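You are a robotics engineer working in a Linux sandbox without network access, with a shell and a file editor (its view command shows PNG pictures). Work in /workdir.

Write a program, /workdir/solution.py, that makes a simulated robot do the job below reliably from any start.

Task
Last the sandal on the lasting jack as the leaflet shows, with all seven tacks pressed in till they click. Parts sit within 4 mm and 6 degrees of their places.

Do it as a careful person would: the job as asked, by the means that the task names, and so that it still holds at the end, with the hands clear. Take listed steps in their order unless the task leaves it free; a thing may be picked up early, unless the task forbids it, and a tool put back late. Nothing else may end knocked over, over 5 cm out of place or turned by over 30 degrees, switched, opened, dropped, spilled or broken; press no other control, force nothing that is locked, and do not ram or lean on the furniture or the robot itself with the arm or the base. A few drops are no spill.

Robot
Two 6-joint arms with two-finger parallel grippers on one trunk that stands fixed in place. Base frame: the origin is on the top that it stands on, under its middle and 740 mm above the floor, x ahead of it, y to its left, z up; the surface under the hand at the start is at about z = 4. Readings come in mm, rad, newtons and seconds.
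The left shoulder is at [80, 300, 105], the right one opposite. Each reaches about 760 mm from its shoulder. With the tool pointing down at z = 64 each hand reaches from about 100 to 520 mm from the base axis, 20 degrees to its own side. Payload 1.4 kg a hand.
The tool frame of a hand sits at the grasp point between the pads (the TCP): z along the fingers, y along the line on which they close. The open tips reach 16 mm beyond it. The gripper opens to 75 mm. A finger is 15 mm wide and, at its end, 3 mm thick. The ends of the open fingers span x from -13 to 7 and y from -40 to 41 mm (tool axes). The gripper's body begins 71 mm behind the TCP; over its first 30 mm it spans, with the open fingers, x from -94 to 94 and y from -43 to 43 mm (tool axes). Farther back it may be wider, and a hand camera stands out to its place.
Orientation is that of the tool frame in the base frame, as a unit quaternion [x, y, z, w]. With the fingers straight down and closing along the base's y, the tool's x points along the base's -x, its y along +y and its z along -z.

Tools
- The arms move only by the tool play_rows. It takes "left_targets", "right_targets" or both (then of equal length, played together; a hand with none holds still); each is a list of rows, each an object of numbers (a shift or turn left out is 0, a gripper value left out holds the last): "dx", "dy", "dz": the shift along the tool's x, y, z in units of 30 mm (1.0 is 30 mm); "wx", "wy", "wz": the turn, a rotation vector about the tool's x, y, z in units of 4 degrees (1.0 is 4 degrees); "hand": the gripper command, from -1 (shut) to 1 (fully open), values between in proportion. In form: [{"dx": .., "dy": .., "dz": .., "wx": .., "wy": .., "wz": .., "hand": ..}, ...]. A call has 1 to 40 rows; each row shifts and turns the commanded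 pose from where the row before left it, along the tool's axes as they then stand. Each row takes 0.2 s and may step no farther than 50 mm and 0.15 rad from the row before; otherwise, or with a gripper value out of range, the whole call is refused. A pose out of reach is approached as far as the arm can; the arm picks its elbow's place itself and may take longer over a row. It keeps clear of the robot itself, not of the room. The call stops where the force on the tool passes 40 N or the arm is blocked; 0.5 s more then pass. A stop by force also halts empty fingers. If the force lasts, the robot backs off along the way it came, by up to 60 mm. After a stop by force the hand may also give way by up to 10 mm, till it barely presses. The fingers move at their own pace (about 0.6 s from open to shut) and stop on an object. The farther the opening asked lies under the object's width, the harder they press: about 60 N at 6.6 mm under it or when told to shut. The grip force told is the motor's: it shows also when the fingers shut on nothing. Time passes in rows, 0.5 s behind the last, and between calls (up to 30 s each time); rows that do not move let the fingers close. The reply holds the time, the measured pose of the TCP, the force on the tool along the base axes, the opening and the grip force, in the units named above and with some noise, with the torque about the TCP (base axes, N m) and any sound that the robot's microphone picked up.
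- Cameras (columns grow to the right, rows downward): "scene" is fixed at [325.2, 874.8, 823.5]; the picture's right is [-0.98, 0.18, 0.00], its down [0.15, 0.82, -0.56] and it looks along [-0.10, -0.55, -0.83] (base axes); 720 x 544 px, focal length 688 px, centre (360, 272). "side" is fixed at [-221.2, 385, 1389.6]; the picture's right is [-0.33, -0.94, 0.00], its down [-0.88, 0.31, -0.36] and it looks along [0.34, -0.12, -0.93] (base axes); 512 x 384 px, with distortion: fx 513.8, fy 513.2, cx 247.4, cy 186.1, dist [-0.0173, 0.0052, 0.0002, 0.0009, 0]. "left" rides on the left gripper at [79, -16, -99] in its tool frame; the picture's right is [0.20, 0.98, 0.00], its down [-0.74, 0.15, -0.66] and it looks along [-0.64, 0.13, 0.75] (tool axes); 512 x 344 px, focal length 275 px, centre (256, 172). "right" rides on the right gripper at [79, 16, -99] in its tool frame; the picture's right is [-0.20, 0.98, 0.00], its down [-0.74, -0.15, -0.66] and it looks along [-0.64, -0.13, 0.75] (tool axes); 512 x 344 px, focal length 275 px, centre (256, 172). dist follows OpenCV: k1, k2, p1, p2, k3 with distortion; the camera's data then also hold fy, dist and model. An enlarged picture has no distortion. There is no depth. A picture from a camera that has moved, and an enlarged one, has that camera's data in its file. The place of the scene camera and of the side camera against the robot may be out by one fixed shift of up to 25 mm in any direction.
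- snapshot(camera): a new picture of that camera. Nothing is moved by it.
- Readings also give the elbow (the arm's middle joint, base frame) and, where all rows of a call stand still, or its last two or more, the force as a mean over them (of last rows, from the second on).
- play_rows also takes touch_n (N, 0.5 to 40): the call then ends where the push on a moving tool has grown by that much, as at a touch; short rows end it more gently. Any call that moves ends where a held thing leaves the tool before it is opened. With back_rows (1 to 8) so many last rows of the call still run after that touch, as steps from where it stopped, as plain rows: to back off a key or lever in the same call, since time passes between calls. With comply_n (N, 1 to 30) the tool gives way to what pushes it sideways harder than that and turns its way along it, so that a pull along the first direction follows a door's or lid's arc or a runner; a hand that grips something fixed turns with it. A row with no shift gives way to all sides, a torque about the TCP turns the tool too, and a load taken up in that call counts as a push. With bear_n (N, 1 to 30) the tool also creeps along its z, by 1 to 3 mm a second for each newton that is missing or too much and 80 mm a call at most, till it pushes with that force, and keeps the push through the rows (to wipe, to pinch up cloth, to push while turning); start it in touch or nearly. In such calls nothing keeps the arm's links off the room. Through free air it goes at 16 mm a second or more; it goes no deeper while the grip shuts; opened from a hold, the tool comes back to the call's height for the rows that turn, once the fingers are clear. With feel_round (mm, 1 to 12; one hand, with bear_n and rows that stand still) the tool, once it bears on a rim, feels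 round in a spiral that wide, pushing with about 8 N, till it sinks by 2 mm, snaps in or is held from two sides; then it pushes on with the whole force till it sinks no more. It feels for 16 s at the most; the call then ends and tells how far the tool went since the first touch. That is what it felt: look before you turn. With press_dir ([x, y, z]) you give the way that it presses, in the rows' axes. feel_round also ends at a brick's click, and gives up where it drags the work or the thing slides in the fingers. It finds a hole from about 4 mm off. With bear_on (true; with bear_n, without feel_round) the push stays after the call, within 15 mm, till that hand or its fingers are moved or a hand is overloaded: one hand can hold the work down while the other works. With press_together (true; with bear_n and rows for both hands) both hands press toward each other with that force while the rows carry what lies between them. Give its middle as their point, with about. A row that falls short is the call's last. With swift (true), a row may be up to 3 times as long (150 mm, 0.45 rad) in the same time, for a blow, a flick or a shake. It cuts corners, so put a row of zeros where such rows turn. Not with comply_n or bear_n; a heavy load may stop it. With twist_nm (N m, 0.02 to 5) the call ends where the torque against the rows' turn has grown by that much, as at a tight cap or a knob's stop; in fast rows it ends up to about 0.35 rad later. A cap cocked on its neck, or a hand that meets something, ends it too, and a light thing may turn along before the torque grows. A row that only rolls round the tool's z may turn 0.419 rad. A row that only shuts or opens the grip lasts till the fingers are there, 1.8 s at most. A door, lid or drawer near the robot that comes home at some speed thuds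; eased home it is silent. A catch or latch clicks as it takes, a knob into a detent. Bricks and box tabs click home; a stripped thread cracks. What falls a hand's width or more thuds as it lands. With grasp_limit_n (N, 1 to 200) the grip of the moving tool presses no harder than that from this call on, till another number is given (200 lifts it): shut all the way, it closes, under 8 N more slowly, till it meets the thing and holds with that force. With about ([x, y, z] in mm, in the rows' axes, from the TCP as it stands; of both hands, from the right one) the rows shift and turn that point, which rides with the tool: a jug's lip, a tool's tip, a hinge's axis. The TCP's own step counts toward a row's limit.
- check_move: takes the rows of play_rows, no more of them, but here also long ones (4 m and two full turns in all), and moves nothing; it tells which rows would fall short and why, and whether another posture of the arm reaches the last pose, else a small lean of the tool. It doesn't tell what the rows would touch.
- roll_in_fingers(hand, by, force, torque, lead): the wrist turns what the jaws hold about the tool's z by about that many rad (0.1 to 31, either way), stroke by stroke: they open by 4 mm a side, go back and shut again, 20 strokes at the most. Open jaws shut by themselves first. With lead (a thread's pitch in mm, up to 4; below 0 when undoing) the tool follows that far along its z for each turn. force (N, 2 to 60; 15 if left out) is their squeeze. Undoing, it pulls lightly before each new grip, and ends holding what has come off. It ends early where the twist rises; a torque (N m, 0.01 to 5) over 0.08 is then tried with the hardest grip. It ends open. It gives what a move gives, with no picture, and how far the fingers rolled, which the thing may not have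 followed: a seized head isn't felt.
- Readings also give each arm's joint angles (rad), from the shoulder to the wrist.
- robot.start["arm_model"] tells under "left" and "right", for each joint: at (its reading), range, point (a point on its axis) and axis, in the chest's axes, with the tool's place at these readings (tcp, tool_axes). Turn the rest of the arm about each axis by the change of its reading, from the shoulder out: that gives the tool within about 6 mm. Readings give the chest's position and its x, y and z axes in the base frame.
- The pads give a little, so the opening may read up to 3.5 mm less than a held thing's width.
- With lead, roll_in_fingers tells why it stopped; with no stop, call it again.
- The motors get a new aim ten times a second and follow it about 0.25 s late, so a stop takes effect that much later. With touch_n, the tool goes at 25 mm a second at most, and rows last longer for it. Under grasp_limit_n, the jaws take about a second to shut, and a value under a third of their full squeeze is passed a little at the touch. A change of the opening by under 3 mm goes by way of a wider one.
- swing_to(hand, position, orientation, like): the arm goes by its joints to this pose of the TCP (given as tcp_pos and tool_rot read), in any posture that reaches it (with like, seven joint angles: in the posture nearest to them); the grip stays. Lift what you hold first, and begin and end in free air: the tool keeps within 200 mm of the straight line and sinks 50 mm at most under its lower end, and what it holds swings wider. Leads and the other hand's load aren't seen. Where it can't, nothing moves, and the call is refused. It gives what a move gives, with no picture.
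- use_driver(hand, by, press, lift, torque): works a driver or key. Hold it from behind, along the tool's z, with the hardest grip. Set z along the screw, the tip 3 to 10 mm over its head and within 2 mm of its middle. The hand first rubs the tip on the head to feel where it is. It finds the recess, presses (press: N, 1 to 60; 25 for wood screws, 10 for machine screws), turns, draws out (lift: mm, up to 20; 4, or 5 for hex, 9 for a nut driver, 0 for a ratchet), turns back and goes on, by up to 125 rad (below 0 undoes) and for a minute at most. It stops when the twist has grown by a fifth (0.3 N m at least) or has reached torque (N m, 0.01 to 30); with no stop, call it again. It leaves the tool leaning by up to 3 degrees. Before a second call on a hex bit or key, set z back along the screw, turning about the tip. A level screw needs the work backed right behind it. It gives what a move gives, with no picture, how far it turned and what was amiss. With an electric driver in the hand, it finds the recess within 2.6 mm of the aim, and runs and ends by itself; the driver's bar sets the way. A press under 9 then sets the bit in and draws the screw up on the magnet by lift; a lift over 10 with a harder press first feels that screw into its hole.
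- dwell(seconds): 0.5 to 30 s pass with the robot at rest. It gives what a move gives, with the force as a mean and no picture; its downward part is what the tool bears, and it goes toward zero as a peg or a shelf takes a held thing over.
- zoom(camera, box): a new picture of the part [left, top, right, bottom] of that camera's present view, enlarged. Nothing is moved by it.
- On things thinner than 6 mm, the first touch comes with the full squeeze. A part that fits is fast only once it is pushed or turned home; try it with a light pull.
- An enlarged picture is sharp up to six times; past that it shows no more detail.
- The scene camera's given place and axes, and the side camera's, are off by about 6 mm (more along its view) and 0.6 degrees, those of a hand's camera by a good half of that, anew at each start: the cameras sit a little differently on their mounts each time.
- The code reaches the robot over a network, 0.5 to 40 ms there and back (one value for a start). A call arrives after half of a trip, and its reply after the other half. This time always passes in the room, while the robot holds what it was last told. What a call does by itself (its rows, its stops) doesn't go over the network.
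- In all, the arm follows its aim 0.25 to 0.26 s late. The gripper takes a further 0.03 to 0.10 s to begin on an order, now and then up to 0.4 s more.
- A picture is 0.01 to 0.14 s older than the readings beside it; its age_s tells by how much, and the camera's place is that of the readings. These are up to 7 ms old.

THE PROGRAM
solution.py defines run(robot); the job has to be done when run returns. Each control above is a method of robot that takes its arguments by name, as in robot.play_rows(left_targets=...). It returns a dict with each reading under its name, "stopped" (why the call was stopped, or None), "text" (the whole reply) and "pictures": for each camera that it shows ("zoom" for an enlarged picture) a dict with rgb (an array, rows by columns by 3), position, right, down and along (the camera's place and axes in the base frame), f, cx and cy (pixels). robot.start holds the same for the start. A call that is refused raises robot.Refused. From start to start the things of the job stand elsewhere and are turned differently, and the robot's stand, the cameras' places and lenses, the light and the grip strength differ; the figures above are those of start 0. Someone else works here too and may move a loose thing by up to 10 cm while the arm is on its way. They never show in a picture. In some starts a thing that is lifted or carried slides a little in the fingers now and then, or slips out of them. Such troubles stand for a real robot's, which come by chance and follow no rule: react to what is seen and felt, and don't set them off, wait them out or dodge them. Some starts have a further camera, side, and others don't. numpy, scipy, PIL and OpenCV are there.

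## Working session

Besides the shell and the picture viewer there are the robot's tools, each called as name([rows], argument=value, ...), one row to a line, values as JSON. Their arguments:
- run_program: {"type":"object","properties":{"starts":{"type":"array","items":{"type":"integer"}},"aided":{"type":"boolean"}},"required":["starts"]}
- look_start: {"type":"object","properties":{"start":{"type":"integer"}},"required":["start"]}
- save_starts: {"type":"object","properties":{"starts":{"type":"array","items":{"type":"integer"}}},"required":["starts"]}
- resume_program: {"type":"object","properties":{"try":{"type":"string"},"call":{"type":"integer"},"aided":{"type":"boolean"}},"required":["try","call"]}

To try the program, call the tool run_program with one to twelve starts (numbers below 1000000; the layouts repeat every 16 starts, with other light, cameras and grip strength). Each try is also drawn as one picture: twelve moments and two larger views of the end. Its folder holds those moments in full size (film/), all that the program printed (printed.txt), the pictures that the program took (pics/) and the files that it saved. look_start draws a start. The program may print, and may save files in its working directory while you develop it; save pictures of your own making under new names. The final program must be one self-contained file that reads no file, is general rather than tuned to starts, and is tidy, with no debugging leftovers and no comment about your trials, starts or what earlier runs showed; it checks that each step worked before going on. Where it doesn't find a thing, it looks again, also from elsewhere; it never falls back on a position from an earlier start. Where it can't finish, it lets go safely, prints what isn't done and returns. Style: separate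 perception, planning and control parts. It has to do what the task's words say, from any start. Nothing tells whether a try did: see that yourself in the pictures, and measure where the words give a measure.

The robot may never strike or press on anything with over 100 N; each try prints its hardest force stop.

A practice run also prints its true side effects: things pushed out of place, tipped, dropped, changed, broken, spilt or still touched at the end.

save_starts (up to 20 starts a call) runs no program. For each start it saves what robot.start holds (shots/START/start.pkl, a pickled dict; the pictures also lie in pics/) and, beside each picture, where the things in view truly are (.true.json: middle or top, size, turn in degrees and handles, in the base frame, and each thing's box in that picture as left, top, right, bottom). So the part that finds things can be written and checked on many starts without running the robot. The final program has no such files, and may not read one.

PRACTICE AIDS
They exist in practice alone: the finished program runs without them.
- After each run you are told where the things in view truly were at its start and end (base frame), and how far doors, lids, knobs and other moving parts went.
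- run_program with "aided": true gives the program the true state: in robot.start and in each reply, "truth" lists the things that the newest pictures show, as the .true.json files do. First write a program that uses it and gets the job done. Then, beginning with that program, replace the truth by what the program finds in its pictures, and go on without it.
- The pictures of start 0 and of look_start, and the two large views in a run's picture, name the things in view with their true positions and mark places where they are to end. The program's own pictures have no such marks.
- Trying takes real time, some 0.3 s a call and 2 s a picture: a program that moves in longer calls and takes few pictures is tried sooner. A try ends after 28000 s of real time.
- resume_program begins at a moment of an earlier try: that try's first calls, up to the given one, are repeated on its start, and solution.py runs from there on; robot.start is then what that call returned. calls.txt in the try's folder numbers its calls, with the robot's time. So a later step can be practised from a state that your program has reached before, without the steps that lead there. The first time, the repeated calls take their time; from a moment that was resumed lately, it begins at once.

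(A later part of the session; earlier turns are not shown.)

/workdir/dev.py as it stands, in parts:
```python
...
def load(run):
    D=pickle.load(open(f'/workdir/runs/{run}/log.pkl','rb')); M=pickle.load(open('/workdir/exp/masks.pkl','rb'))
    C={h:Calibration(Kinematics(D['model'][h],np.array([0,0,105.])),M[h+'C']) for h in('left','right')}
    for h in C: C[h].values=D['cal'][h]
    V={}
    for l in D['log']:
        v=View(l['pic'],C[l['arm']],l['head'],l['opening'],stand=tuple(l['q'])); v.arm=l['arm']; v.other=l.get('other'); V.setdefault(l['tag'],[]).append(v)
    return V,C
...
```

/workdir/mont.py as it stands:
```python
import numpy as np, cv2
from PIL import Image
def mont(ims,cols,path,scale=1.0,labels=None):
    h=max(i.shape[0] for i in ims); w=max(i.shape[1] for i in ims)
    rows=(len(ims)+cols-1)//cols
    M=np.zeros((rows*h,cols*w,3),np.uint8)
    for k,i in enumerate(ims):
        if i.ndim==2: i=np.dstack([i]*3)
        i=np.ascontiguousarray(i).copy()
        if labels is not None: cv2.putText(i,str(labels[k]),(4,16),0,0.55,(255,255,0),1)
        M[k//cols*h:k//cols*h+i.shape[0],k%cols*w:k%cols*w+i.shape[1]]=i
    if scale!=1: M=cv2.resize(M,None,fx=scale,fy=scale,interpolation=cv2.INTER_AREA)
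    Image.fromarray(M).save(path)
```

```bash
cd /workdir && cat devwrap.py && cat dev.py | head -80 && cat build.py && cat lg ov
```

```text
# ---------------- development wrapper ----------------
import pickle, time, os, sys, json, traceback
np.set_printoptions(suppress=True, precision=2, linewidth=200)
_LOG = open('log.txt', 'w'); _T0 = time.time(); _STATE = dict(calls=0, sim=0.0, views=[], n=0)
np.set_printoptions(legacy='1.25')
def say(*a):
    print('%4d %4.0fs cpu%3.0f|' % (_STATE['calls'], _STATE['sim'], time.process_time()), *a, file=_LOG, flush=True)
class _Proxy:
    def __init__(s, robot): s.r = robot; s.start = robot.start; s.Refused = robot.Refused
    def __getattr__(s, name):
        def call(**kw):
            _STATE['calls'] += 1
            r = getattr(s.r, name)(**kw); _STATE['sim'] = r.get('time', _STATE['sim']); _STATE['reply'] = r
            if r.get('truth'): _STATE['truth'] = r['truth']
            odd = [l for l in r['text'].split('\n') if not l.startswith(('time', 'left_', 'right_', 'chest', 'stops so far'))] if name == 'play_rows' else []
            if odd: say('TEXT', odd)
            return r
        return call
def keep_view(arm, v):
    v.call = _STATE['calls']; v.truth = _STATE.get('truth')
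    rec = dict(call=v.call, arm=arm.name, f=v.f, centre=v.centre, told=v.told, heading=v.heading, opening=v.hand.opening, stand=v.stand, bstand=v.beside and v.beside.stand, beside=v.beside and (v.beside.name, v.beside.tool, v.beside.opening, (arm.partner.held.part.name, arm.partner.in_hand) if arm.partner.held else None), truth=v.truth,
               load=(arm.held.part.name, arm.in_hand) if arm.held else None, png=cv2.imencode('.jpg', v.rgb, [1, 97, cv2.IMWRITE_JPEG_SAMPLING_FACTOR, 0x111111])[1].tobytes())
    with open('views.pkl', 'ab') as f: pickle.dump(rec, f)
def keep_servo(d):
    with open('servo.pkl', 'ab') as f: pickle.dump(dict(d, call=_STATE['calls']), f)
def draw(tag, v, items):
    im = (255 * (v.rgb / 255.) ** 0.8).astype(np.uint8); cols = [(255, 0, 255), (0, 255, 255), (255, 255, 0), (255, 128, 0)]
    for k, (m, T) in enumerate(items):
        for p in np.round(Outline(m, T, v, spacing=4).pixels).astype(int): im[p[1], p[0]] = cols[k % 4]
    os.makedirs('o', exist_ok=True); _STATE['n'] += 1
    cv2.imwrite('o/%04d_%s.jpg' % (v.call, tag.replace(' ', '_')), im[..., ::-1], [1, 92])
def dpose(A, B):
    D = inv(A) @ B
    return '%s %s' % (np.round(D[:3, 3], 1), np.round(rotvec(D) / DEG, 1))
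def checkpoint(job, tag):
    S = dict(tag=tag, calls=_STATE['calls'], jack=job.scene.jack, model=job.robot.start['arm_model'], chest=job.robot.start['chest position'],
             things=[(t.part.name, {k: v for k, v in vars(t).items() if k != 'part'}) for t in job.scene.things],
             job={k: v for k, v in vars(job).items() if k not in ('robot', 'arms', 'scene', 'views')}, arms=[])
    for a in job.arms:
        d = {k: v for k, v in vars(a).items() if k not in ('robot', 'kin', 'calibration', 'held', 'lens', 'partner')}
        d['grasp'] = a.grasp and tuple(a.grasp)
        d.update(hue=a.calibration.bench_hue, klevel=a.kin.level, values=a.calibration.values, told_mount=a.calibration.told_mount, held=job.scene.things.index(a.held) if a.held else None,
                 lens={k: v for k, v in a.lens.items() if k != 'rgb'})
        S['arms'].append(d)
    os.makedirs('ck', exist_ok=True); pickle.dump(S, open('ck/%04d.pkl' % _STATE['calls'], 'wb')); say('CHECKPOINT', tag)
def restore(robot, S):
    robot.start = dict(robot.start, arm_model=S['model'], pictures={a['name']: dict(a['lens'], rgb=np.zeros((344, 512, 3), np.uint8)) for a in S['arms']})
    robot.start['chest position'] = S['chest']
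    for a in S['arms']:
        robot.start.update({a['name'] + '_tcp_pos': a['reading'][:3, 3], a['name'] + '_tool_rot': Rotation.from_matrix(a['reading'][:3, :3]).as_quat(), a['name'] + '_opening': a['opening'], a['name'] + '_ft_force': a['force']})
    job = Job(robot); job.scene.jack = S['jack']; vars(job).update(S['job'])
    for name, d in S['things']:
        t = Thing(next(p for p in PARTS if p.name == name), d['pose']); vars(t).update(d); job.scene.things.append(t)
    for a, d in zip(job.arms, S['arms']):
        d = dict(d); a.calibration.bench_hue = d.pop('hue', None); a.kin.level = d.pop('klevel', np.eye(4)); a.calibration.values = d.pop('values'); a.calibration.told_mount = d.pop('told_mount'); h = d.pop('held'); d.pop('lens')
        d['grasp'] = d.get('grasp') and Grasp(*d['grasp'])
        vars(a).update(d); a.held = None if h is None else job.scene.things[h]
    _STATE['calls'] = S['calls']
    return job
def run(robot):
    robot = _Proxy(robot); _STATE['truth'] = _STATE['truth0'] = robot.start.get('truth')
    job = restore(robot, pickle.load(open(RESUME, 'rb'))) if RESUME else Job(robot)
    try:
        main(job)
    except Trouble as t:
        say('GAVE UP',t); print('GAVE UP',t); checkpoint(job, 'gave up'); job.withdraw()
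    except BaseException:
        say(traceback.format_exc()); print(traceback.format_exc()[-300:])
    checkpoint(job, 'end'); say('real', time.time() - _T0)

def report(job):
    for t in job.scene.things: say('   THING', t.part.name, t.middle.round(), 'tilt', round(math.degrees(math.acos(np.clip(t.pose[2, 2], -1, 1)))), 'placed' * bool(t.placed))
import pickle,sys,time,os
import numpy as np
from mont import mont
import glob
_src=''.join(open(f).read() for f in sorted(glob.glob('/workdir/src/*.py'))); open('/tmp/all_%d.py'%os.getuid(),'w').write(_src); exec(compile(_src,'/tmp/all_%d.py'%os.getuid(),'exec'))
np.set_printoptions(suppress=True,precision=2,linewidth=170)
def load(run):
    D=pickle.load(open(f'/workdir/runs/{run}/log.pkl','rb')); M=pickle.load(open('/workdir/exp/masks.pkl','rb'))
    C={h:Calibration(Kinematics(D['model'][h],np.array([0,0,105.])),M[h+'C']) for h in('left','right')}
    for h in C: C[h].values=D['cal'][h]
    V={}
    for l in D['log']:
        v=View(l['pic'],C[l['arm']],l['head'],l['opening'],stand=tuple(l['q'])); v.arm=l['arm']; v.other=l.get('other'); V.setdefault(l['tag'],[]).append(v)
    return V,C
def ortho(v,T,xr,yr,sc=4,step=10,gamma=0.7):
    """plane z=0 of frame T; x to the right, y up"""
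    xs=np.arange(xr[0],xr[1],1/sc); ys=np.arange(yr[1],yr[0],-1/sc)
    G=np.stack(list(np.meshgrid(xs,ys))+[np.zeros((len(ys),len(xs)))],-1)
    p=v.project(apply(T,G)).astype(np.float32)
    im=cv2.remap(v.rgb,p[...,0],p[...,1],cv2.INTER_CUBIC); im=(255*(im/255.)**gamma).astype(np.uint8)
    o=im.copy()
    for x in range(int(np.ceil(xr[0]/step))*step,int(xr[1])+1,step):
        u=int(round((x-xr[0])*sc)); cv2.line(o,(u,0),(u,len(ys)),(255,255,0) if x==0 else (255,255,255),1)
        if x%(2*step)==0: cv2.putText(im,str(x),(u+1,len(ys)-3),0,0.35,(255,255,0),1); cv2.putText(o,str(x),(u+1,len(ys)-3),0,0.35,(255,255,0),1)
    for y in range(int(np.ceil(yr[0]/step))*step,int(yr[1])+1,step):
        u=int(round((yr[1]-y)*sc)); cv2.line(o,(0,u),(len(xs),u),(255,255,0) if y==0 else (255,255,255),1)
        if y%(2*step)==0: cv2.putText(im,str(y),(1,u-2),0,0.35,(255,255,0),1); cv2.putText(o,str(y),(1,u-2),0,0.35,(255,255,0),1)
    return cv2.addWeighted(im,0.7,o,0.3,0)
def plane(o,x,y): return pose(o,np.column_stack([x,y,np.cross(x,y)]))

def overlay(v,items,up=1,gamma=0.8,crop=None):
    im=(255*(v.rgb/255.)**gamma).astype(np.uint8)
    if up!=1: im=cv2.resize(im,None,fx=up,fy=up,interpolation=cv2.INTER_CUBIC)
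    cols=[(255,0,255),(0,255,255),(255,255,0),(255,128,0),(0,0,255),(255,255,255)]; P=[]
    for k,(m,T) in enumerate(items):
        o=Outline(m,T,v,spacing=4/up)
        for p in np.round((o.pixels+0.5)*up-0.5).astype(int): im[p[1],p[0]]=cols[k%6]; im[min(p[1]+1,len(im)-1),p[0]]=cols[k%6]; P.append(p)
    return im
def tri(views,pix):
    return nearest_point(np.array([v.pose[:3,3] for v in views]),np.array([v.rays(p) for v,p in zip(views,pix)]))
def shapefit(build,P,scenes,levels=(4,3,2,1.3,0.9,0.6,0.45),psig=3.0,sig=None,posesig=(5,5,5,.1,.1,.1),keep=None,slip=(0.5,0.1),reg=None,verbose=True,spacing=4,minpx=2.0):
    """scenes: list of [T, views, (builder override)]; P dict of params (arrays ok). returns P, poses, slips"""
    keys=list(P); shp={k:np.shape(P[k]) for k in keys}
    x=np.concatenate([np.ravel(P[k]).astype(float) for k in keys]); x0=x.copy()
    ps=np.concatenate([np.full(np.size(P[k]),1.0)*np.ravel((sig or {}).get(k,psig)) for k in keys])
    def un(x):
        o={};i=0
        for k in keys:
            n=int(np.prod(shp[k])); o[k]=x[i:i+n].reshape(shp[k]) if shp[k] else x[i]; i+=n
        return o
    Ts=[s[0].copy() for s in scenes]; T0=[t.copy() for t in Ts]
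    VV=[(si,v) for si,s in enumerate(scenes) for v in s[1]]
    st=list(dict.fromkeys((si,v.stand) for si,v in VV)); slips=np.zeros((len(st),6))
    n=len(x); N=n+6*len(Ts)+6*len(st)
    for level in levels:
        found=[]; xs=x.copy(); memo={}
        for si,v in VV:
            ar=getattr(v,'args',())
            if ar not in memo: m0=build(un(x),*ar); memo[ar]=m0,np.array([(build(un(x+0.01*np.eye(n)[i]),*ar).points-m0.points)/0.01 for i in range(n)])
            m0,D=memo[ar]
            k=st.index((si,v.stand)); T=Ts[si]@twist(slips[k])
            o=Outline(m0,T,v,scenes[si][2] if len(scenes[si])>2 else (),spacing=spacing)
            if keep:
                kk=keep(o,v)
                for a in('ends','share','rim','pixels','normals','depth','points'): setattr(o,a,getattr(o,a)[kk])
            if len(o.points)<5: continue
            px=max(level*v.f/np.median(o.depth),minpx)
            found.append((si,v,k,o,px,D[:,o.ends[:,0]]*(1-o.share)+D[:,o.ends[:,1]]*o.share)+o.profiles(v,px*1.3))
        for narrow in (.55,.45,.38,.32):
            H=np.zeros((N,N)); g=np.zeros(N); good=cnt=0; ms=[]
            for si,v,k,o,px,Dp,where,strength in found:
                tc=inv(v.pose)@Ts[si]@twist(slips[k]); pts=o.points+np.einsum('i,ipk->pk',x-xs,Dp); c=apply(tc,pts); flat=c[:,:2]/c[:,2:]
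                moved=((v.f*flat+v.centre-o.pixels)*o.normals).sum(1)
                miss,w,best=pull_to_edges(where,strength,moved,narrow*px)
                push=v.f/c[:,2:]*np.c_[o.normals,-(o.normals*flat).sum(1)]@tc[:3,:3]
                J=np.zeros((len(c),N)); J[:,:n]=np.einsum('pk,ipk->pi',push,Dp); J6=np.c_[push,np.cross(pts,push)]
                J[:,n+6*si:n+6*si+6]=J6; j=n+6*len(Ts)+6*k; J[:,j:j+6]=J6
                ms+=list((miss*c[:,2]/v.f)[w>0.6]); w=w/(narrow*px*1.5)**2; H+=(J.T*w)@J; g+=(J.T*w)@miss; good+=np.minimum(best*2,1).sum(); cnt+=len(c)
            pw=np.r_[1/ps**2,np.tile(1/np.array(posesig)**2,len(Ts)),np.tile(1/np.array([slip[0]+.3]*3+[slip[1]*DEG]*3)**2,len(st))]
            pr=np.r_[x-x0,np.concatenate([np.r_[(inv(a)@b)[:3,3],rotvec(inv(a)@b)] for a,b in zip(T0,Ts)]),slips.ravel()]
"""python build.py [final] [main=file] [resume=path]"""
import sys,glob,re
A=dict(a.split('=') if '=' in a else (a,1) for a in sys.argv[1:])
src=''.join(open(f).read() for f in sorted(glob.glob('/workdir/src/*.py')))
if 'final' in A:
    src=''.join(l for l in src.splitlines(True) if not l.rstrip().endswith('#D'))
else:
    src+=open('/workdir/devwrap.py').read()+'\nRESUME=%r\n'%A.get('resume')+(open(A['main']).read() if 'main' in A else 'def main(job):\n    if job.scene.jack is None: job.survey()\n    job.do(); job.withdraw(); say("DONE"); print("DONE")\n')
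compile(src,'solution.py','exec'); open('/workdir/solution.py','w').write(src); print(len(src.splitlines()),'lines')
#!/bin/bash
d=$(ls -d /workdir/runs/${1:-[0-9]}* | tail -1); echo $d
cat $d/log.txt | sed 's/ cpu *[0-9]*|/|/; s/  */ /g; s/\[ /[/g; s/ \]/]/g; s/\.0\([] ,]\)/\1/g; s/\.\([] ]\)/\1/g' | cut -c1-${W:-200} | grep -v "^ File\|^ [a-z~^]\|${X:-settle\|found \|blind\|touch }" | tail -n ${2:-50}
#!/usr/bin/env python
import sys,glob,cv2,numpy as np
d=sorted(glob.glob('/workdir/runs/%s*'%(sys.argv[1] if sys.argv[1]!='-' else '[0-9]')))[-1]
if '_start' not in sys.argv[1] or True:
    ex=[x for x in glob.glob('/workdir/runs/'+sys.argv[1])]; d=ex[0] if ex else d
fs=[f for p in sys.argv[2:] for f in sorted(glob.glob(d+'/o/'+(p.zfill(4) if p.isdigit() else p)+'*'))][-9:]
print([f.split('/')[-1][:-4] for f in fs])
ims=[cv2.putText(cv2.imread(f),f.split('/')[-1][:-4],(3,14),0,0.5,(0,255,255),1) for f in fs]
cols=min(len(ims),3 if len(ims)!=4 else 2); h,w=ims[0].shape[:2]; o=np.zeros((-(-len(ims)//cols)*h,cols*w,3),np.uint8)
for k,i in enumerate(ims): o[k//cols*h:k//cols*h+h,k%cols*w:k%cols*w+w]=i
if cols==3 and len(ims)>3: o=cv2.resize(o,None,fx=.85,fy=.85,interpolation=cv2.INTER_AREA)
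cv2.imwrite('/tmp/a.png',o)
```

```bash
cd /workdir && cat src/b1_parts.py
```

```text
# ======================================================================
# What the parts, the bench and the hands look like
#
# The last's frame has its origin at the heel end of the sole, x toward the toe and z out of the sole.
# The parts that go on it share these axes; the bench is given in the jack's frame.
# ======================================================================

LAST_SECTIONS = np.array([      # x, depth, half widths at the shares of the depth in LAST_LEVELS
    [0.6, 53.0, 7.1, 6.8, 6.3, 5.3, 4.6, 4.2, 3.8], [9.2, 66.8, 18.3, 17.7, 16.4, 13.6, 11.6, 10.5, 9.8],
    [22, 73.8, 23.9, 23.4, 21.8, 17.6, 14.6, 12.6, 11.3], [46, 73.8, 25.5, 25.4, 23.9, 18.9, 15.1, 12.6, 11.4],
    [85, 73.8, 25.8, 25.7, 24.2, 19.5, 15.3, 12.6, 11.4], [101, 65.2, 27.2, 27.1, 25.4, 21.1, 16.5, 13.0, 11.4],
    [116, 53.0, 31.1, 31.0, 29.5, 24.9, 19.1, 14.3, 11.9], [131, 43.0, 35.4, 35.3, 34.2, 28.7, 22.0, 15.3, 12.3],
    [146, 36.1, 37.6, 37.5, 36.5, 30.6, 22.9, 15.2, 11.7], [161, 31.1, 38.0, 37.9, 36.9, 30.8, 22.3, 15.0, 10.3],
    [181, 26.0, 36.6, 36.5, 35.1, 29.5, 20.7, 14.8, 7.4], [201, 21.5, 32.5, 32.4, 30.1, 25.7, 19.0, 14.4, 4.0],
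    [213.4, 18.2, 27.6, 27.5, 25.3, 22.2, 17.8, 13.7, 1.8], [221, 14.2, 23.0, 22.9, 21.0, 19.0, 15.9, 12.2, 0.6],
    [225.8, 12.1, 17.2, 17.1, 15.7, 14.3, 12.3, 9.4, 0.2]])
LAST_LEVELS = np.array([0, 0.2, 0.45, 0.68, 0.85, 0.96, 1])
INSOLE_OUTLINE = [(0, 5.1), (3, 11.4), (10.8, 19.4), (21.4, 23.7), (46, 25.8), (86, 26.1), (101, 27.6), (116, 31.5),
                  (131, 35.9), (146, 38.0), (161, 38.3), (181, 36.9), (201, 32.9), (214.3, 27.4), (222, 22.2), (226, 16.3)]
HOLES = {"vamp strap": [(140, -27), (140, 27)], "toe band": [(185, -24), (185, 24)],
         "heel piece": [(34, -16), (34, 16), (210, 0)]}
PINS = (64, 108)
INSOLE, SHEET, SHANK = 2.4, 1.8, 1.5        # thicknesses
TAB_TOP = INSOLE + SHEET
TACK_PIN, TACK_HEAD = 14.0, 12.0
LAST_ON_JACK = pose([-52.7, 0, 135])
LAST_WEIGHT, LAST_BALANCE = 4.0, (97, 0, -25)       # N, and where it acts
LAST_ON_STAND = pose([-206.1, 145.3, 88])
MIRROR = np.diag([1.0, -1, 1, 1])


def hole_rims(places, z, radius, normal=Z):
    return joined([drawn(circle(x, y, z + 0.05 * normal[2], radius, 12), normal) for x, y in places])


def last_shape():
    halves = [np.c_[np.full(7, row[0]), row[2:], -row[1] * LAST_LEVELS] for row in LAST_SECTIONS]
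    body = loft([np.r_[half, half[::-1] * [1, -1, 1]] for half in halves])
    pins = [turned(x, 0, [(0, 1.65), (5.4, 1.65), (8.8, 0.5)], 8) for x in PINS]
    return joined([body, hole_rims(sum(HOLES.values(), []), 0, 1.6), hole_rims([(33.2, 0), (72.2, 0)], -73.8, 6.3, -Z)] + pins)


def insole_shape():
    holes = sum(HOLES.values(), []) + [(x, 0) for x in PINS]
    sheet = loft([[(x, w, 0), (x, -w, 0), (x, -w, -INSOLE), (x, w, -INSOLE)] for x, w in INSOLE_OUTLINE])
    return sheet + hole_rims(holes, 0, 2.1) + hole_rims(holes, -INSOLE, 2.1, -Z)


def shank_shape():
    holes = [(-22, 0), (22, 0)]
    return joined([box([-32, 32], [-8, 8], [-SHANK, 0]), box([-13.8, 13.8], [-1.6, 1.6], [0, 0.7]),
                   hole_rims(holes, 0, 2.55), hole_rims(holes, -SHANK, 2.55, -Z)])


def strap_rims(half_width, heel_side, toe_side):
    """The outer lines of a strap's two rims, from one tab's end round to the other's."""
    halves = [np.c_[np.full(len(side), x), side] for x, side in ((-half_width, heel_side), (half_width, toe_side))]
    return np.array([np.r_[half, half[::-1] * [1, -1, 1]] for half in halves])


def strap_shape(rims, hole):
    inner = [np.c_[rim[:, 0], offset_line(rim[:, 1:], -SHEET)] for rim in rims]
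    holes = [(0, -hole), (0, hole)]
    band = loft(np.stack([rims[0], rims[1], inner[1], inner[0]], 1))
    return band + hole_rims(holes, 0, 2.55) + hole_rims(holes, -SHEET, 2.55, -Z)


VAMP_RIMS = strap_rims(
    12, [(18, 0), (42.4, 0), (42.4, -12.8), (39.7, -26.9), (30.3, -41.8), (22.6, -48.3), (12.3, -53.9)],
    [(18, 0), (42.4, 0), (42.4, -10.4), (39.7, -21.8), (30.2, -33.6), (22.5, -38.6), (12.3, -42.9)])
BAND_RIMS = strap_rims(
    11, [(15.1, 0), (41.8, 0), (41.5, -10.4), (39.0, -19.0), (29.6, -28.9), (22.6, -32.9), (12.2, -36.3)],
    [(15.1, 0), (38.0, 0), (37.6, -9.8), (35.4, -17.0), (26.8, -25.4), (20.6, -28.3), (12.4, -31.0)])


def heel_shape():
    halves = ([(14, 29.3), (-12.6, 28.2), (-26.4, 22.2), (-34.7, 13.8), (-38, 5.6)],
              [(14, 7.7), (-9, 7.7), (-14.8, 5.7), (-17.7, 3.9), (-18.6, 1.6)])
    outer, inner = [np.r_[half, np.array(half)[::-1] * [1, -1]] for half in halves]
    wall = offset_line(outer, 2.0)
    corners = [(wall, -SHEET), (wall, -28.7), (outer, -28.7), (outer, 0), (inner, 0), (inner, -SHEET)]
    holes = [(0, -16), (0, 16)]
    body = loft(np.stack([np.c_[line, np.full(len(line), z)] for line, z in corners], 1))
    return body + hole_rims(holes, 0, 2.45) + hole_rims(holes, -SHEET, 2.45, -Z)


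def tack_shape():
    head = turned(0, 0, [(0, 5.95), (0.85, 6.05), (3, 5.6), (6, 5.4), (9, 5.5), (11.1, 6.05), (11.7, 5.85), (12, 5.3)])
    return head + turned(0, 0, [(-TACK_PIN, 0.15), (-9.7, 1.4), (0, 1.4)], 8)


def posts(x, y, z):
    """The two posts and the toe rest that carry the last, standing on the level z."""
    pair = [turned(x + dx, y, [(z, 4.6), (z + top - 2.6, 4.6), (z + top, 3)], 12) for dx, top in ((-19.5, 36), (19.5, 21.8))]
    return joined(pair + [box([x + 60.8, x + 71], [y - 10.7, y + 10.7], [z, z + 26.4])])


JACK = joined([box([-64.3, 64.3], [-49.8, 39.1], [0, 8.2]), box([-36.3, 72.2], [-13.6, 13.6], [52.4, 60.2]),
               turned(0, 0, [(8.2, 27), (16, 17.3), (52.4, 14.2)]), posts(0, 0, 60.2),
               drawn([(-45, -47.7, 8.5), (45.5, -47.7, 8.5), (45.5, -31.1, 8.5), (-45, -31.1, 8.5)])])
STAND = box([-204, -80], [115, 175], [0, 14]) + posts(-155.8, 145.3, 14)
RACKS = [([-196, -130], [-65, 65], [0, 18]),                                            # tack block
         ([91, 99], [205, 234], [0, 14]), ([99, 145], [215, 224], [0, 14]), ([145, 153], [205, 234], [0, 14]),
         ([234, 270.5], [-34, 34], [0, 36]), ([300.5, 333], [-34, 34], [0, 28]),         # strap racks
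         ([81, 90], [108, 168], [0, 14]), ([90, 270], [130, 146], [0, 14])]              # insole rack
BENCH = joined([JACK, STAND] + [box(*rack) for rack in RACKS])
NEXT_KIT = box([378, 440], [-85, 460], [0, 10]) + box([398, 460], [-85, 460], [10, 46])
NEIGHBOURS = [([450, 800], [-85, 460], [40, 70]), ([430, 800], [280, 300], [0, 300]), ([-700, 700], [470, 480], [0, 600])]
LEAFLET = box([-154, 267], [0, 200], [-20, 312]).moved(pose([0, 275, 0], rot(X * -30.8 * DEG)))
NEXT_TABLES = joined([box([-480, -333], [y, y + 150], [-1, 0]) for y in range(-330, 400, 150)] + [box([380, 460], [-85, 400], [0, 40])])
WORK_AREA = np.array([[-400, -290], [385, 330]])

FINGER_LOOK = np.array([        # z, the rear and front x, the inner y, the outer y at the rear and at the front
    [14.1, -1.9, 5.0, 0, 0.5, 0.5], [12.65, -5.6, 6.8, 0, 1.1, 2.3], [5.05, -12.2, 7.2, 0, 2.0, 3.4],
    [-2.0, -17.9, 7.3, 0, 3.6, 4.55], [-12.45, -25.9, 7.5, 0, 5.7, 6.15], [-22, -34.0, 7.7, 0.5, 9.3, 9.6],
    [-37, -46.8, 8.0, 1.3, 16.2, 15.5], [-47, -59.3, 8.0, 2.0, 20.6, 19.7], [-54, -84, 8.0, 2.5, 24.0, 23.7],
    [-63, -86, 8.0, 2.5, 27.0, 27.0], [-76, -86, 8.0, 2.5, 28.0, 28.0]])
FINGER_SECTIONS = np.array([    # the room that a finger takes: z, the rear and front x, the inner and outer y
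    [16, -7, 6, 0, 2.2], [13.5, -9, 7.3, 0, 2.8], [5, -14.5, 7.4, 0, 3.6], [-2, -20, 7.4, 0, 4.6], [-12.5, -28, 7.5, 0, 6.2],
    [-22, -36, 7.7, 0.5, 9.6], [-37, -49, 8, 1.3, 16], [-45, -61, 8, 2, 20], [-52, -90, 8, 2.5, 24], [-63, -93, 8, 2.5, 27],
    [-76, -93, 8, 2.5, 28]])
FINGER_CORNERS = np.array([(x, y, z) for z, rear, front, inner, outer in FINGER_SECTIONS
                           for x in (rear, front) for y in (inner, outer)])
FINGERTIP, OPEN = 16.0, 75.0


@functools.lru_cache(64)
def fingers(opening, swell=0.0):
    """Both fingers in the tool frame, if wanted a little larger than life."""
    one = loft([[(rear - swell, inner, z + swell), (front + swell, inner, z + swell),
                 (front + swell, at_front + swell, z + swell), (rear - swell, at_rear + swell, z + swell)]
                for z, rear, front, inner, at_rear, at_front in FINGER_LOOK]).moved(pose(Y * opening / 2))
    return one + one.moved(MIRROR)


@functools.lru_cache(64)
def hand_shape(opening, whole):
    """What of a hand hides things from its own camera, or all of it."""
    front = [fingers(opening, 0.6), box([-94, 12], [-50, 50], [-100, -60])]
    return joined(front + whole * [turned(-44, 0, [(-200, 38), (-100, 38)], 8), box([68, 102], [-32, 32], [-122, -88])])
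```

```bash
cd /workdir && grep -n "pressed\|TEXT\|STEP\|pushed\|short \|TROUBLE" runs/044_start20/log.txt | sed 's/ cpu *[0-9]*|/|/; s/  */ /g' | cut -c1-170 | awk -F'[: ]+' '$2>405 && $2<690' | head -70; cat t_press.py
```

```text
347: 406 604s| TEXT ['stops so far: 1']
349: 408 608s| TEXT ['stops so far: 1']
350: 410 611s| TEXT ['stops so far: 1']
355: 411 611s| STEP vamp strap (140, -27) 2
358: 412 616s| TEXT ['stops so far: 1']
359: 413 618s| TEXT ['stops so far: 1']
361: 414 622s| TEXT ['stops so far: 1']
363: 417 624s| TEXT ['stops so far: 1']
365: 418 625s| TEXT ['stops so far: 1']
367: 419 626s| TEXT ['stops so far: 1']
369: 420 626s| TEXT ['stops so far: 1']
371: 421 627s| TEXT ['stops so far: 1']
373: 422 628s| TEXT ['stops so far: 1']
378: 425 629s| TEXT ['stops so far: 1']
380: 426 630s| TEXT ['stops so far: 1']
384: 429 631s| TEXT ['stops so far: 1']
385: 429 631s| short [[0.6, 0.4, 0.7]] [0.1 0. 0. ] [ 0.1 -0.1 1.1]
386: 430 633s| TEXT ['stops so far: 1']
387: 430 633s| pressed 4 [[ 1.1 -1.7 8.6]] [ 3. -2.4 3.1] False
388: 431 634s| TEXT ['stops so far: 1']
389: 431 634s| pressed 6.5 [[ 1.7 -2.6 3.1]] [0.3 0. 5.4] False
390: 432 636s| TEXT ['stops so far: 1']
391: 432 636s| pressed 9.5 [[ 1.8 -3.4 -4.2]] [ 0.8 0.1 10.1] False
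392: 433 637s| TEXT ['heard: snap', 'stops so far: 1']
393: 433 637s| pressed 13 [[ 1.4 -5.3 -7.6]] [-0.6 0.9 14.3] True
394: 434 638s| TEXT ['stops so far: 1']
395: 435 639s| TEXT ['stops so far: 1']
396: 436 641s| TEXT ['stops so far: 1']
399: 438 641s| STEP vamp strap (140, 27) 1
401: 439 648s| TEXT ['stops so far: 1']
403: 440 654s| TEXT ['stops so far: 1']
405: 442 659s| TEXT ['stops so far: 1']
406: 444 661s| TEXT ['stops so far: 1']
408: 445 661s| TROUBLE the tack is not where it was
410: 446 665s| TEXT ['stops so far: 1']
411: 448 668s| TEXT ['stops so far: 1']
414: 449 668s| STEP vamp strap (140, 27) 2
416: 450 671s| TEXT ['stops so far: 1']
419: 453 675s| TEXT ['stops so far: 1']
421: 456 677s| TEXT ['stops so far: 1']
423: 459 678s| TEXT ['stops so far: 1']
425: 461 679s| TEXT ['stops so far: 1']
427: 463 680s| TEXT ['stops so far: 1']
429: 465 680s| TEXT ['stops so far: 1']
431: 467 681s| TEXT ['stops so far: 1']
432: 468 682s| TEXT ['stops so far: 1']
434: 470 684s| TEXT ['stops so far: 1']
437: 473 689s| TEXT ['stops so far: 1']
439: 474 694s| TEXT ['stops so far: 1']
440: 476 697s| TEXT ['stops so far: 1']
442: 479 699s| TEXT ['stops so far: 1']
444: 480 700s| TEXT ['stops so far: 1']
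446: 481 701s| TEXT ['stops so far: 1']
448: 482 702s| TEXT ['stops so far: 1']
450: 483 702s| TEXT ['stops so far: 1']
452: 484 703s| TEXT ['stops so far: 1']
454: 485 704s| TEXT ['stops so far: 1']
456: 486 705s| TEXT ['stops so far: 1']
462: 489 706s| TEXT ['stops so far: 1']
467: 492 708s| TEXT ['stops so far: 1']
468: 492 708s| short [[-0.9, 0.0, 0.6]] [ 0.3 -0.2 0.1] [ 1.8 -1. 1.1]
469: 493 710s| TEXT ['stops so far: 1']
470: 493 710s| pressed 4 [[-0.4 -0.1 4.6]] [-1.5 -0.2 4.3] False
471: 494 711s| TEXT ['stops so far: 1']
472: 494 711s| pressed 6.5 [[-0.3 -0.5 2.2]] [ 0.1 -0.4 8.4] False
473: 495 712s| TEXT ['heard: snap', 'stops so far: 1']
474: 495 712s| pressed 9.5 [[-0.7 0.1 -3.6]] [ 0.4 1. 10.1] True
475: 496 713s| TEXT ['stops so far: 1']
476: 497 714s| TEXT ['stops so far: 1']
477: 498 716s| TEXT ['stops so far: 1']
from dev import *
import re
def say(*a): pass
for run in sys.argv[1:]:
    L=open(f'/workdir/runs/{run}/log.txt').read().splitlines()
    cks=sorted(int(f[:4]) for f in os.listdir(f'/workdir/runs/{run}/ck'))
    V=None
    for i,l in enumerate(L):
        if 'pressed 4 ' in l:
            c=int(l.split()[0]); seq=[]
            for m in L[i:i+8]:
                if 'pressed' in m: seq.append(float(re.search(r'\[\[(.*?)\]\]',m).group(1).split()[-1]))
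                elif 'TEXT' not in m: break
                if 'pressed' in m: lastl=m
            hole=eval(re.search(r'\(.*\)',[m for m in L[:i] if 'STEP' in m][-1]).group(0))
            job,V=loadrun(run,'%04d'%max(k for k in cks if k<c))
            arm=next(a for a in job.arms if a.held); v=[v for v in V if v.call<c and v.hand.name==arm.name][-1]
            H=v.hand.load[1]; tool=v.hand.tool; last=job.scene.thing(LAST).pose
            T=inv(last)@tool@H; T[:3,3]=tack_place(hole)[:3,3]; tool=last@T@inv(H)
            hard=Obstacles([(t.cloud,0) for t in job.scene.things if t.placed])
            rooms=[hard.finger_room(shifted(tool,z*Z),10.5) for z in (0,2,4)]
            print(run[4:],c,hole,arm.name[0],'toolz',tool[:3,2].round(2),'xz %.2f'%tool[2,0],'tack in tool',H[:3,3].round(1),'axis y %.2f'%H[1,2],'tip low %.1f'%apply(inv(H),FINGER_CORNERS[:8]*[1,0,1])[:,2].min(),'room',np.round(rooms,1),seq,lastl.split()[-1])
```

```bash
cd /workdir && sed -n '80,200p' dev.py | grep -n "def loadrun" -A28; python - <<'E'
import pickle,glob
for run in ['044_start20','044_start27','044_start19','044_start22']:
    f=open(f'runs/{run}/views.pkl','rb'); prev=None; out=[]
    try:
        while 1:
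            r=pickle.load(f)
            for t in r['truth'] or []:
                n=t.get('name')
                if n and n.split()[-1]=='last' or n=='shoe last':
                    s=str({k:v for k,v in t.items() if k in('middle','top','turn','turn_deg')})
                    if s!=prev: out.append((r['call'],s)); prev=s
    except EOFError: pass
    print(run,len(out)); print(out[-14:])
print(r['truth'][:2] if r['truth'] else None)
E
```

```text
59:def loadrun(run,ck=None):
60-    d=f'/workdir/sv/{run}' if isinstance(run,int) else f'/workdir/runs/{run}'
61-    S=pickle.load(open(f'{d}/ck/{ck}.pkl' if ck else sorted(glob.glob(d+'/ck/*.pkl'))[-1],'rb'))
62-    class R: start={}
63-    g=dict(globals()); g['_STATE']={}
64-    w=open('/workdir/devwrap.py').read(); exec(w[w.index('def restore'):w.index('def run(')],g)
65-    job=g['restore'](R(),S); A={a.name:a for a in job.arms}; V=[]
66-    with open(d+'/views.pkl','rb') as f:
67-        while True:
68-            try: r=pickle.load(f)
69-            except EOFError: break
70-            T=r['told']; pic=dict(f=r['f'],cx=r['centre'][0]+.5,cy=r['centre'][1]+.5,rgb=cv2.imdecode(np.frombuffer(r['png'],np.uint8),1),position=T[:3,3],right=T[:3,0],down=T[:3,1],along=T[:3,2])
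71-            ld=r['load'] and (next(p for p in PARTS if p.name==r['load'][0]).mesh,r['load'][1])
72-            b=r.get('beside'); b=b and Hand(b[0],r.get('bstand') or (b[0],r['call']),b[1],b[2],b[3] and (next(p for p in PARTS if p.name==b[3][0]).mesh,b[3][1]))
73-            v=View(pic,A[r['arm']].calibration,r['heading'],Hand(r['arm'],r['stand'],np.eye(4),r['opening'],ld),b); v.call=r['call']; v.truth=r['truth']; V.append(v)
74-    return job,V
75-def sheet(ims,cols,path='/tmp/a.png',sc=1):
76-    h=max(i.shape[0] for i in ims); w=max(i.shape[1] for i in ims); rows=-(-len(ims)//cols); o=np.zeros((rows*h,cols*w,3),np.uint8)
77-    for k,i in enumerate(ims): o[k//cols*h:k//cols*h+i.shape[0],k%cols*w:k%cols*w+i.shape[1]]=i
78-    if sc!=1: o=cv2.resize(o,None,fx=sc,fy=sc,interpolation=cv2.INTER_AREA if sc<1 else cv2.INTER_CUBIC)
79-    cv2.imwrite(path,o[...,::-1])
044_start20 0
[]
044_start27 0
[]
044_start19 0
[]
044_start22 0
[]
None
```

```bash
cd /workdir && ls runs | tail -32 | tr '\n' ' '; ls runs/044_start20; grep -il "last" runs/044_start20/*.txt runs/044_start20/*.json 2>/dev/null | head
```

```text
025_start2 026_start2 027_start2 028_start2 029_start2 030_start2 031_start2 032_start2 033_start2 034_start2 035_start2 036_start2 037_start15 038_start15 039_start2 040_start2 041_start2 042_start2 043_start11 043_start14 043_start2 043_start4 043_start6 044_start18 044_start19 044_start20 044_start22 044_start27 044_start30 045_start2 045_start20 046_start2 calls.txt
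ck
film
film.png
log.txt
o
pics
printed.txt
servo.pkl
solution.py
views.pkl
runs/044_start20/log.txt
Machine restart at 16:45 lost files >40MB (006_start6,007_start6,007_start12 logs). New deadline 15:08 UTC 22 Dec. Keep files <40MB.
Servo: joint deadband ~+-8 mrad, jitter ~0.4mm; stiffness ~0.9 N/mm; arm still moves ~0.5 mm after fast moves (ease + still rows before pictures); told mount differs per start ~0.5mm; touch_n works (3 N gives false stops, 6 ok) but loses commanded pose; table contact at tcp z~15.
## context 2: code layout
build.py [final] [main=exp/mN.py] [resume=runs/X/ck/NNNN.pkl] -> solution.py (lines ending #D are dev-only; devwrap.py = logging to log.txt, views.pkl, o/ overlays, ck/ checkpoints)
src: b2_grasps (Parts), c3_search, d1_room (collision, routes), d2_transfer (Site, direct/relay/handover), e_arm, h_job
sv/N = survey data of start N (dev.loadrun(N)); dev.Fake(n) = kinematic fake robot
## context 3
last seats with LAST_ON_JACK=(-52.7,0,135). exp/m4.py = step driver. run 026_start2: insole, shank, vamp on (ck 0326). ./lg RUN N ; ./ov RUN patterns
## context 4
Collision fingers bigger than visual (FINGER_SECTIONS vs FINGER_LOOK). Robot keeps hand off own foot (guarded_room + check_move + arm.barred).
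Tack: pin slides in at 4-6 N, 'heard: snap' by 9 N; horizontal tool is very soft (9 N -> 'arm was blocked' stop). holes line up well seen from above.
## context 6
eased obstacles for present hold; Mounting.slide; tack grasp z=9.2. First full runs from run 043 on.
```

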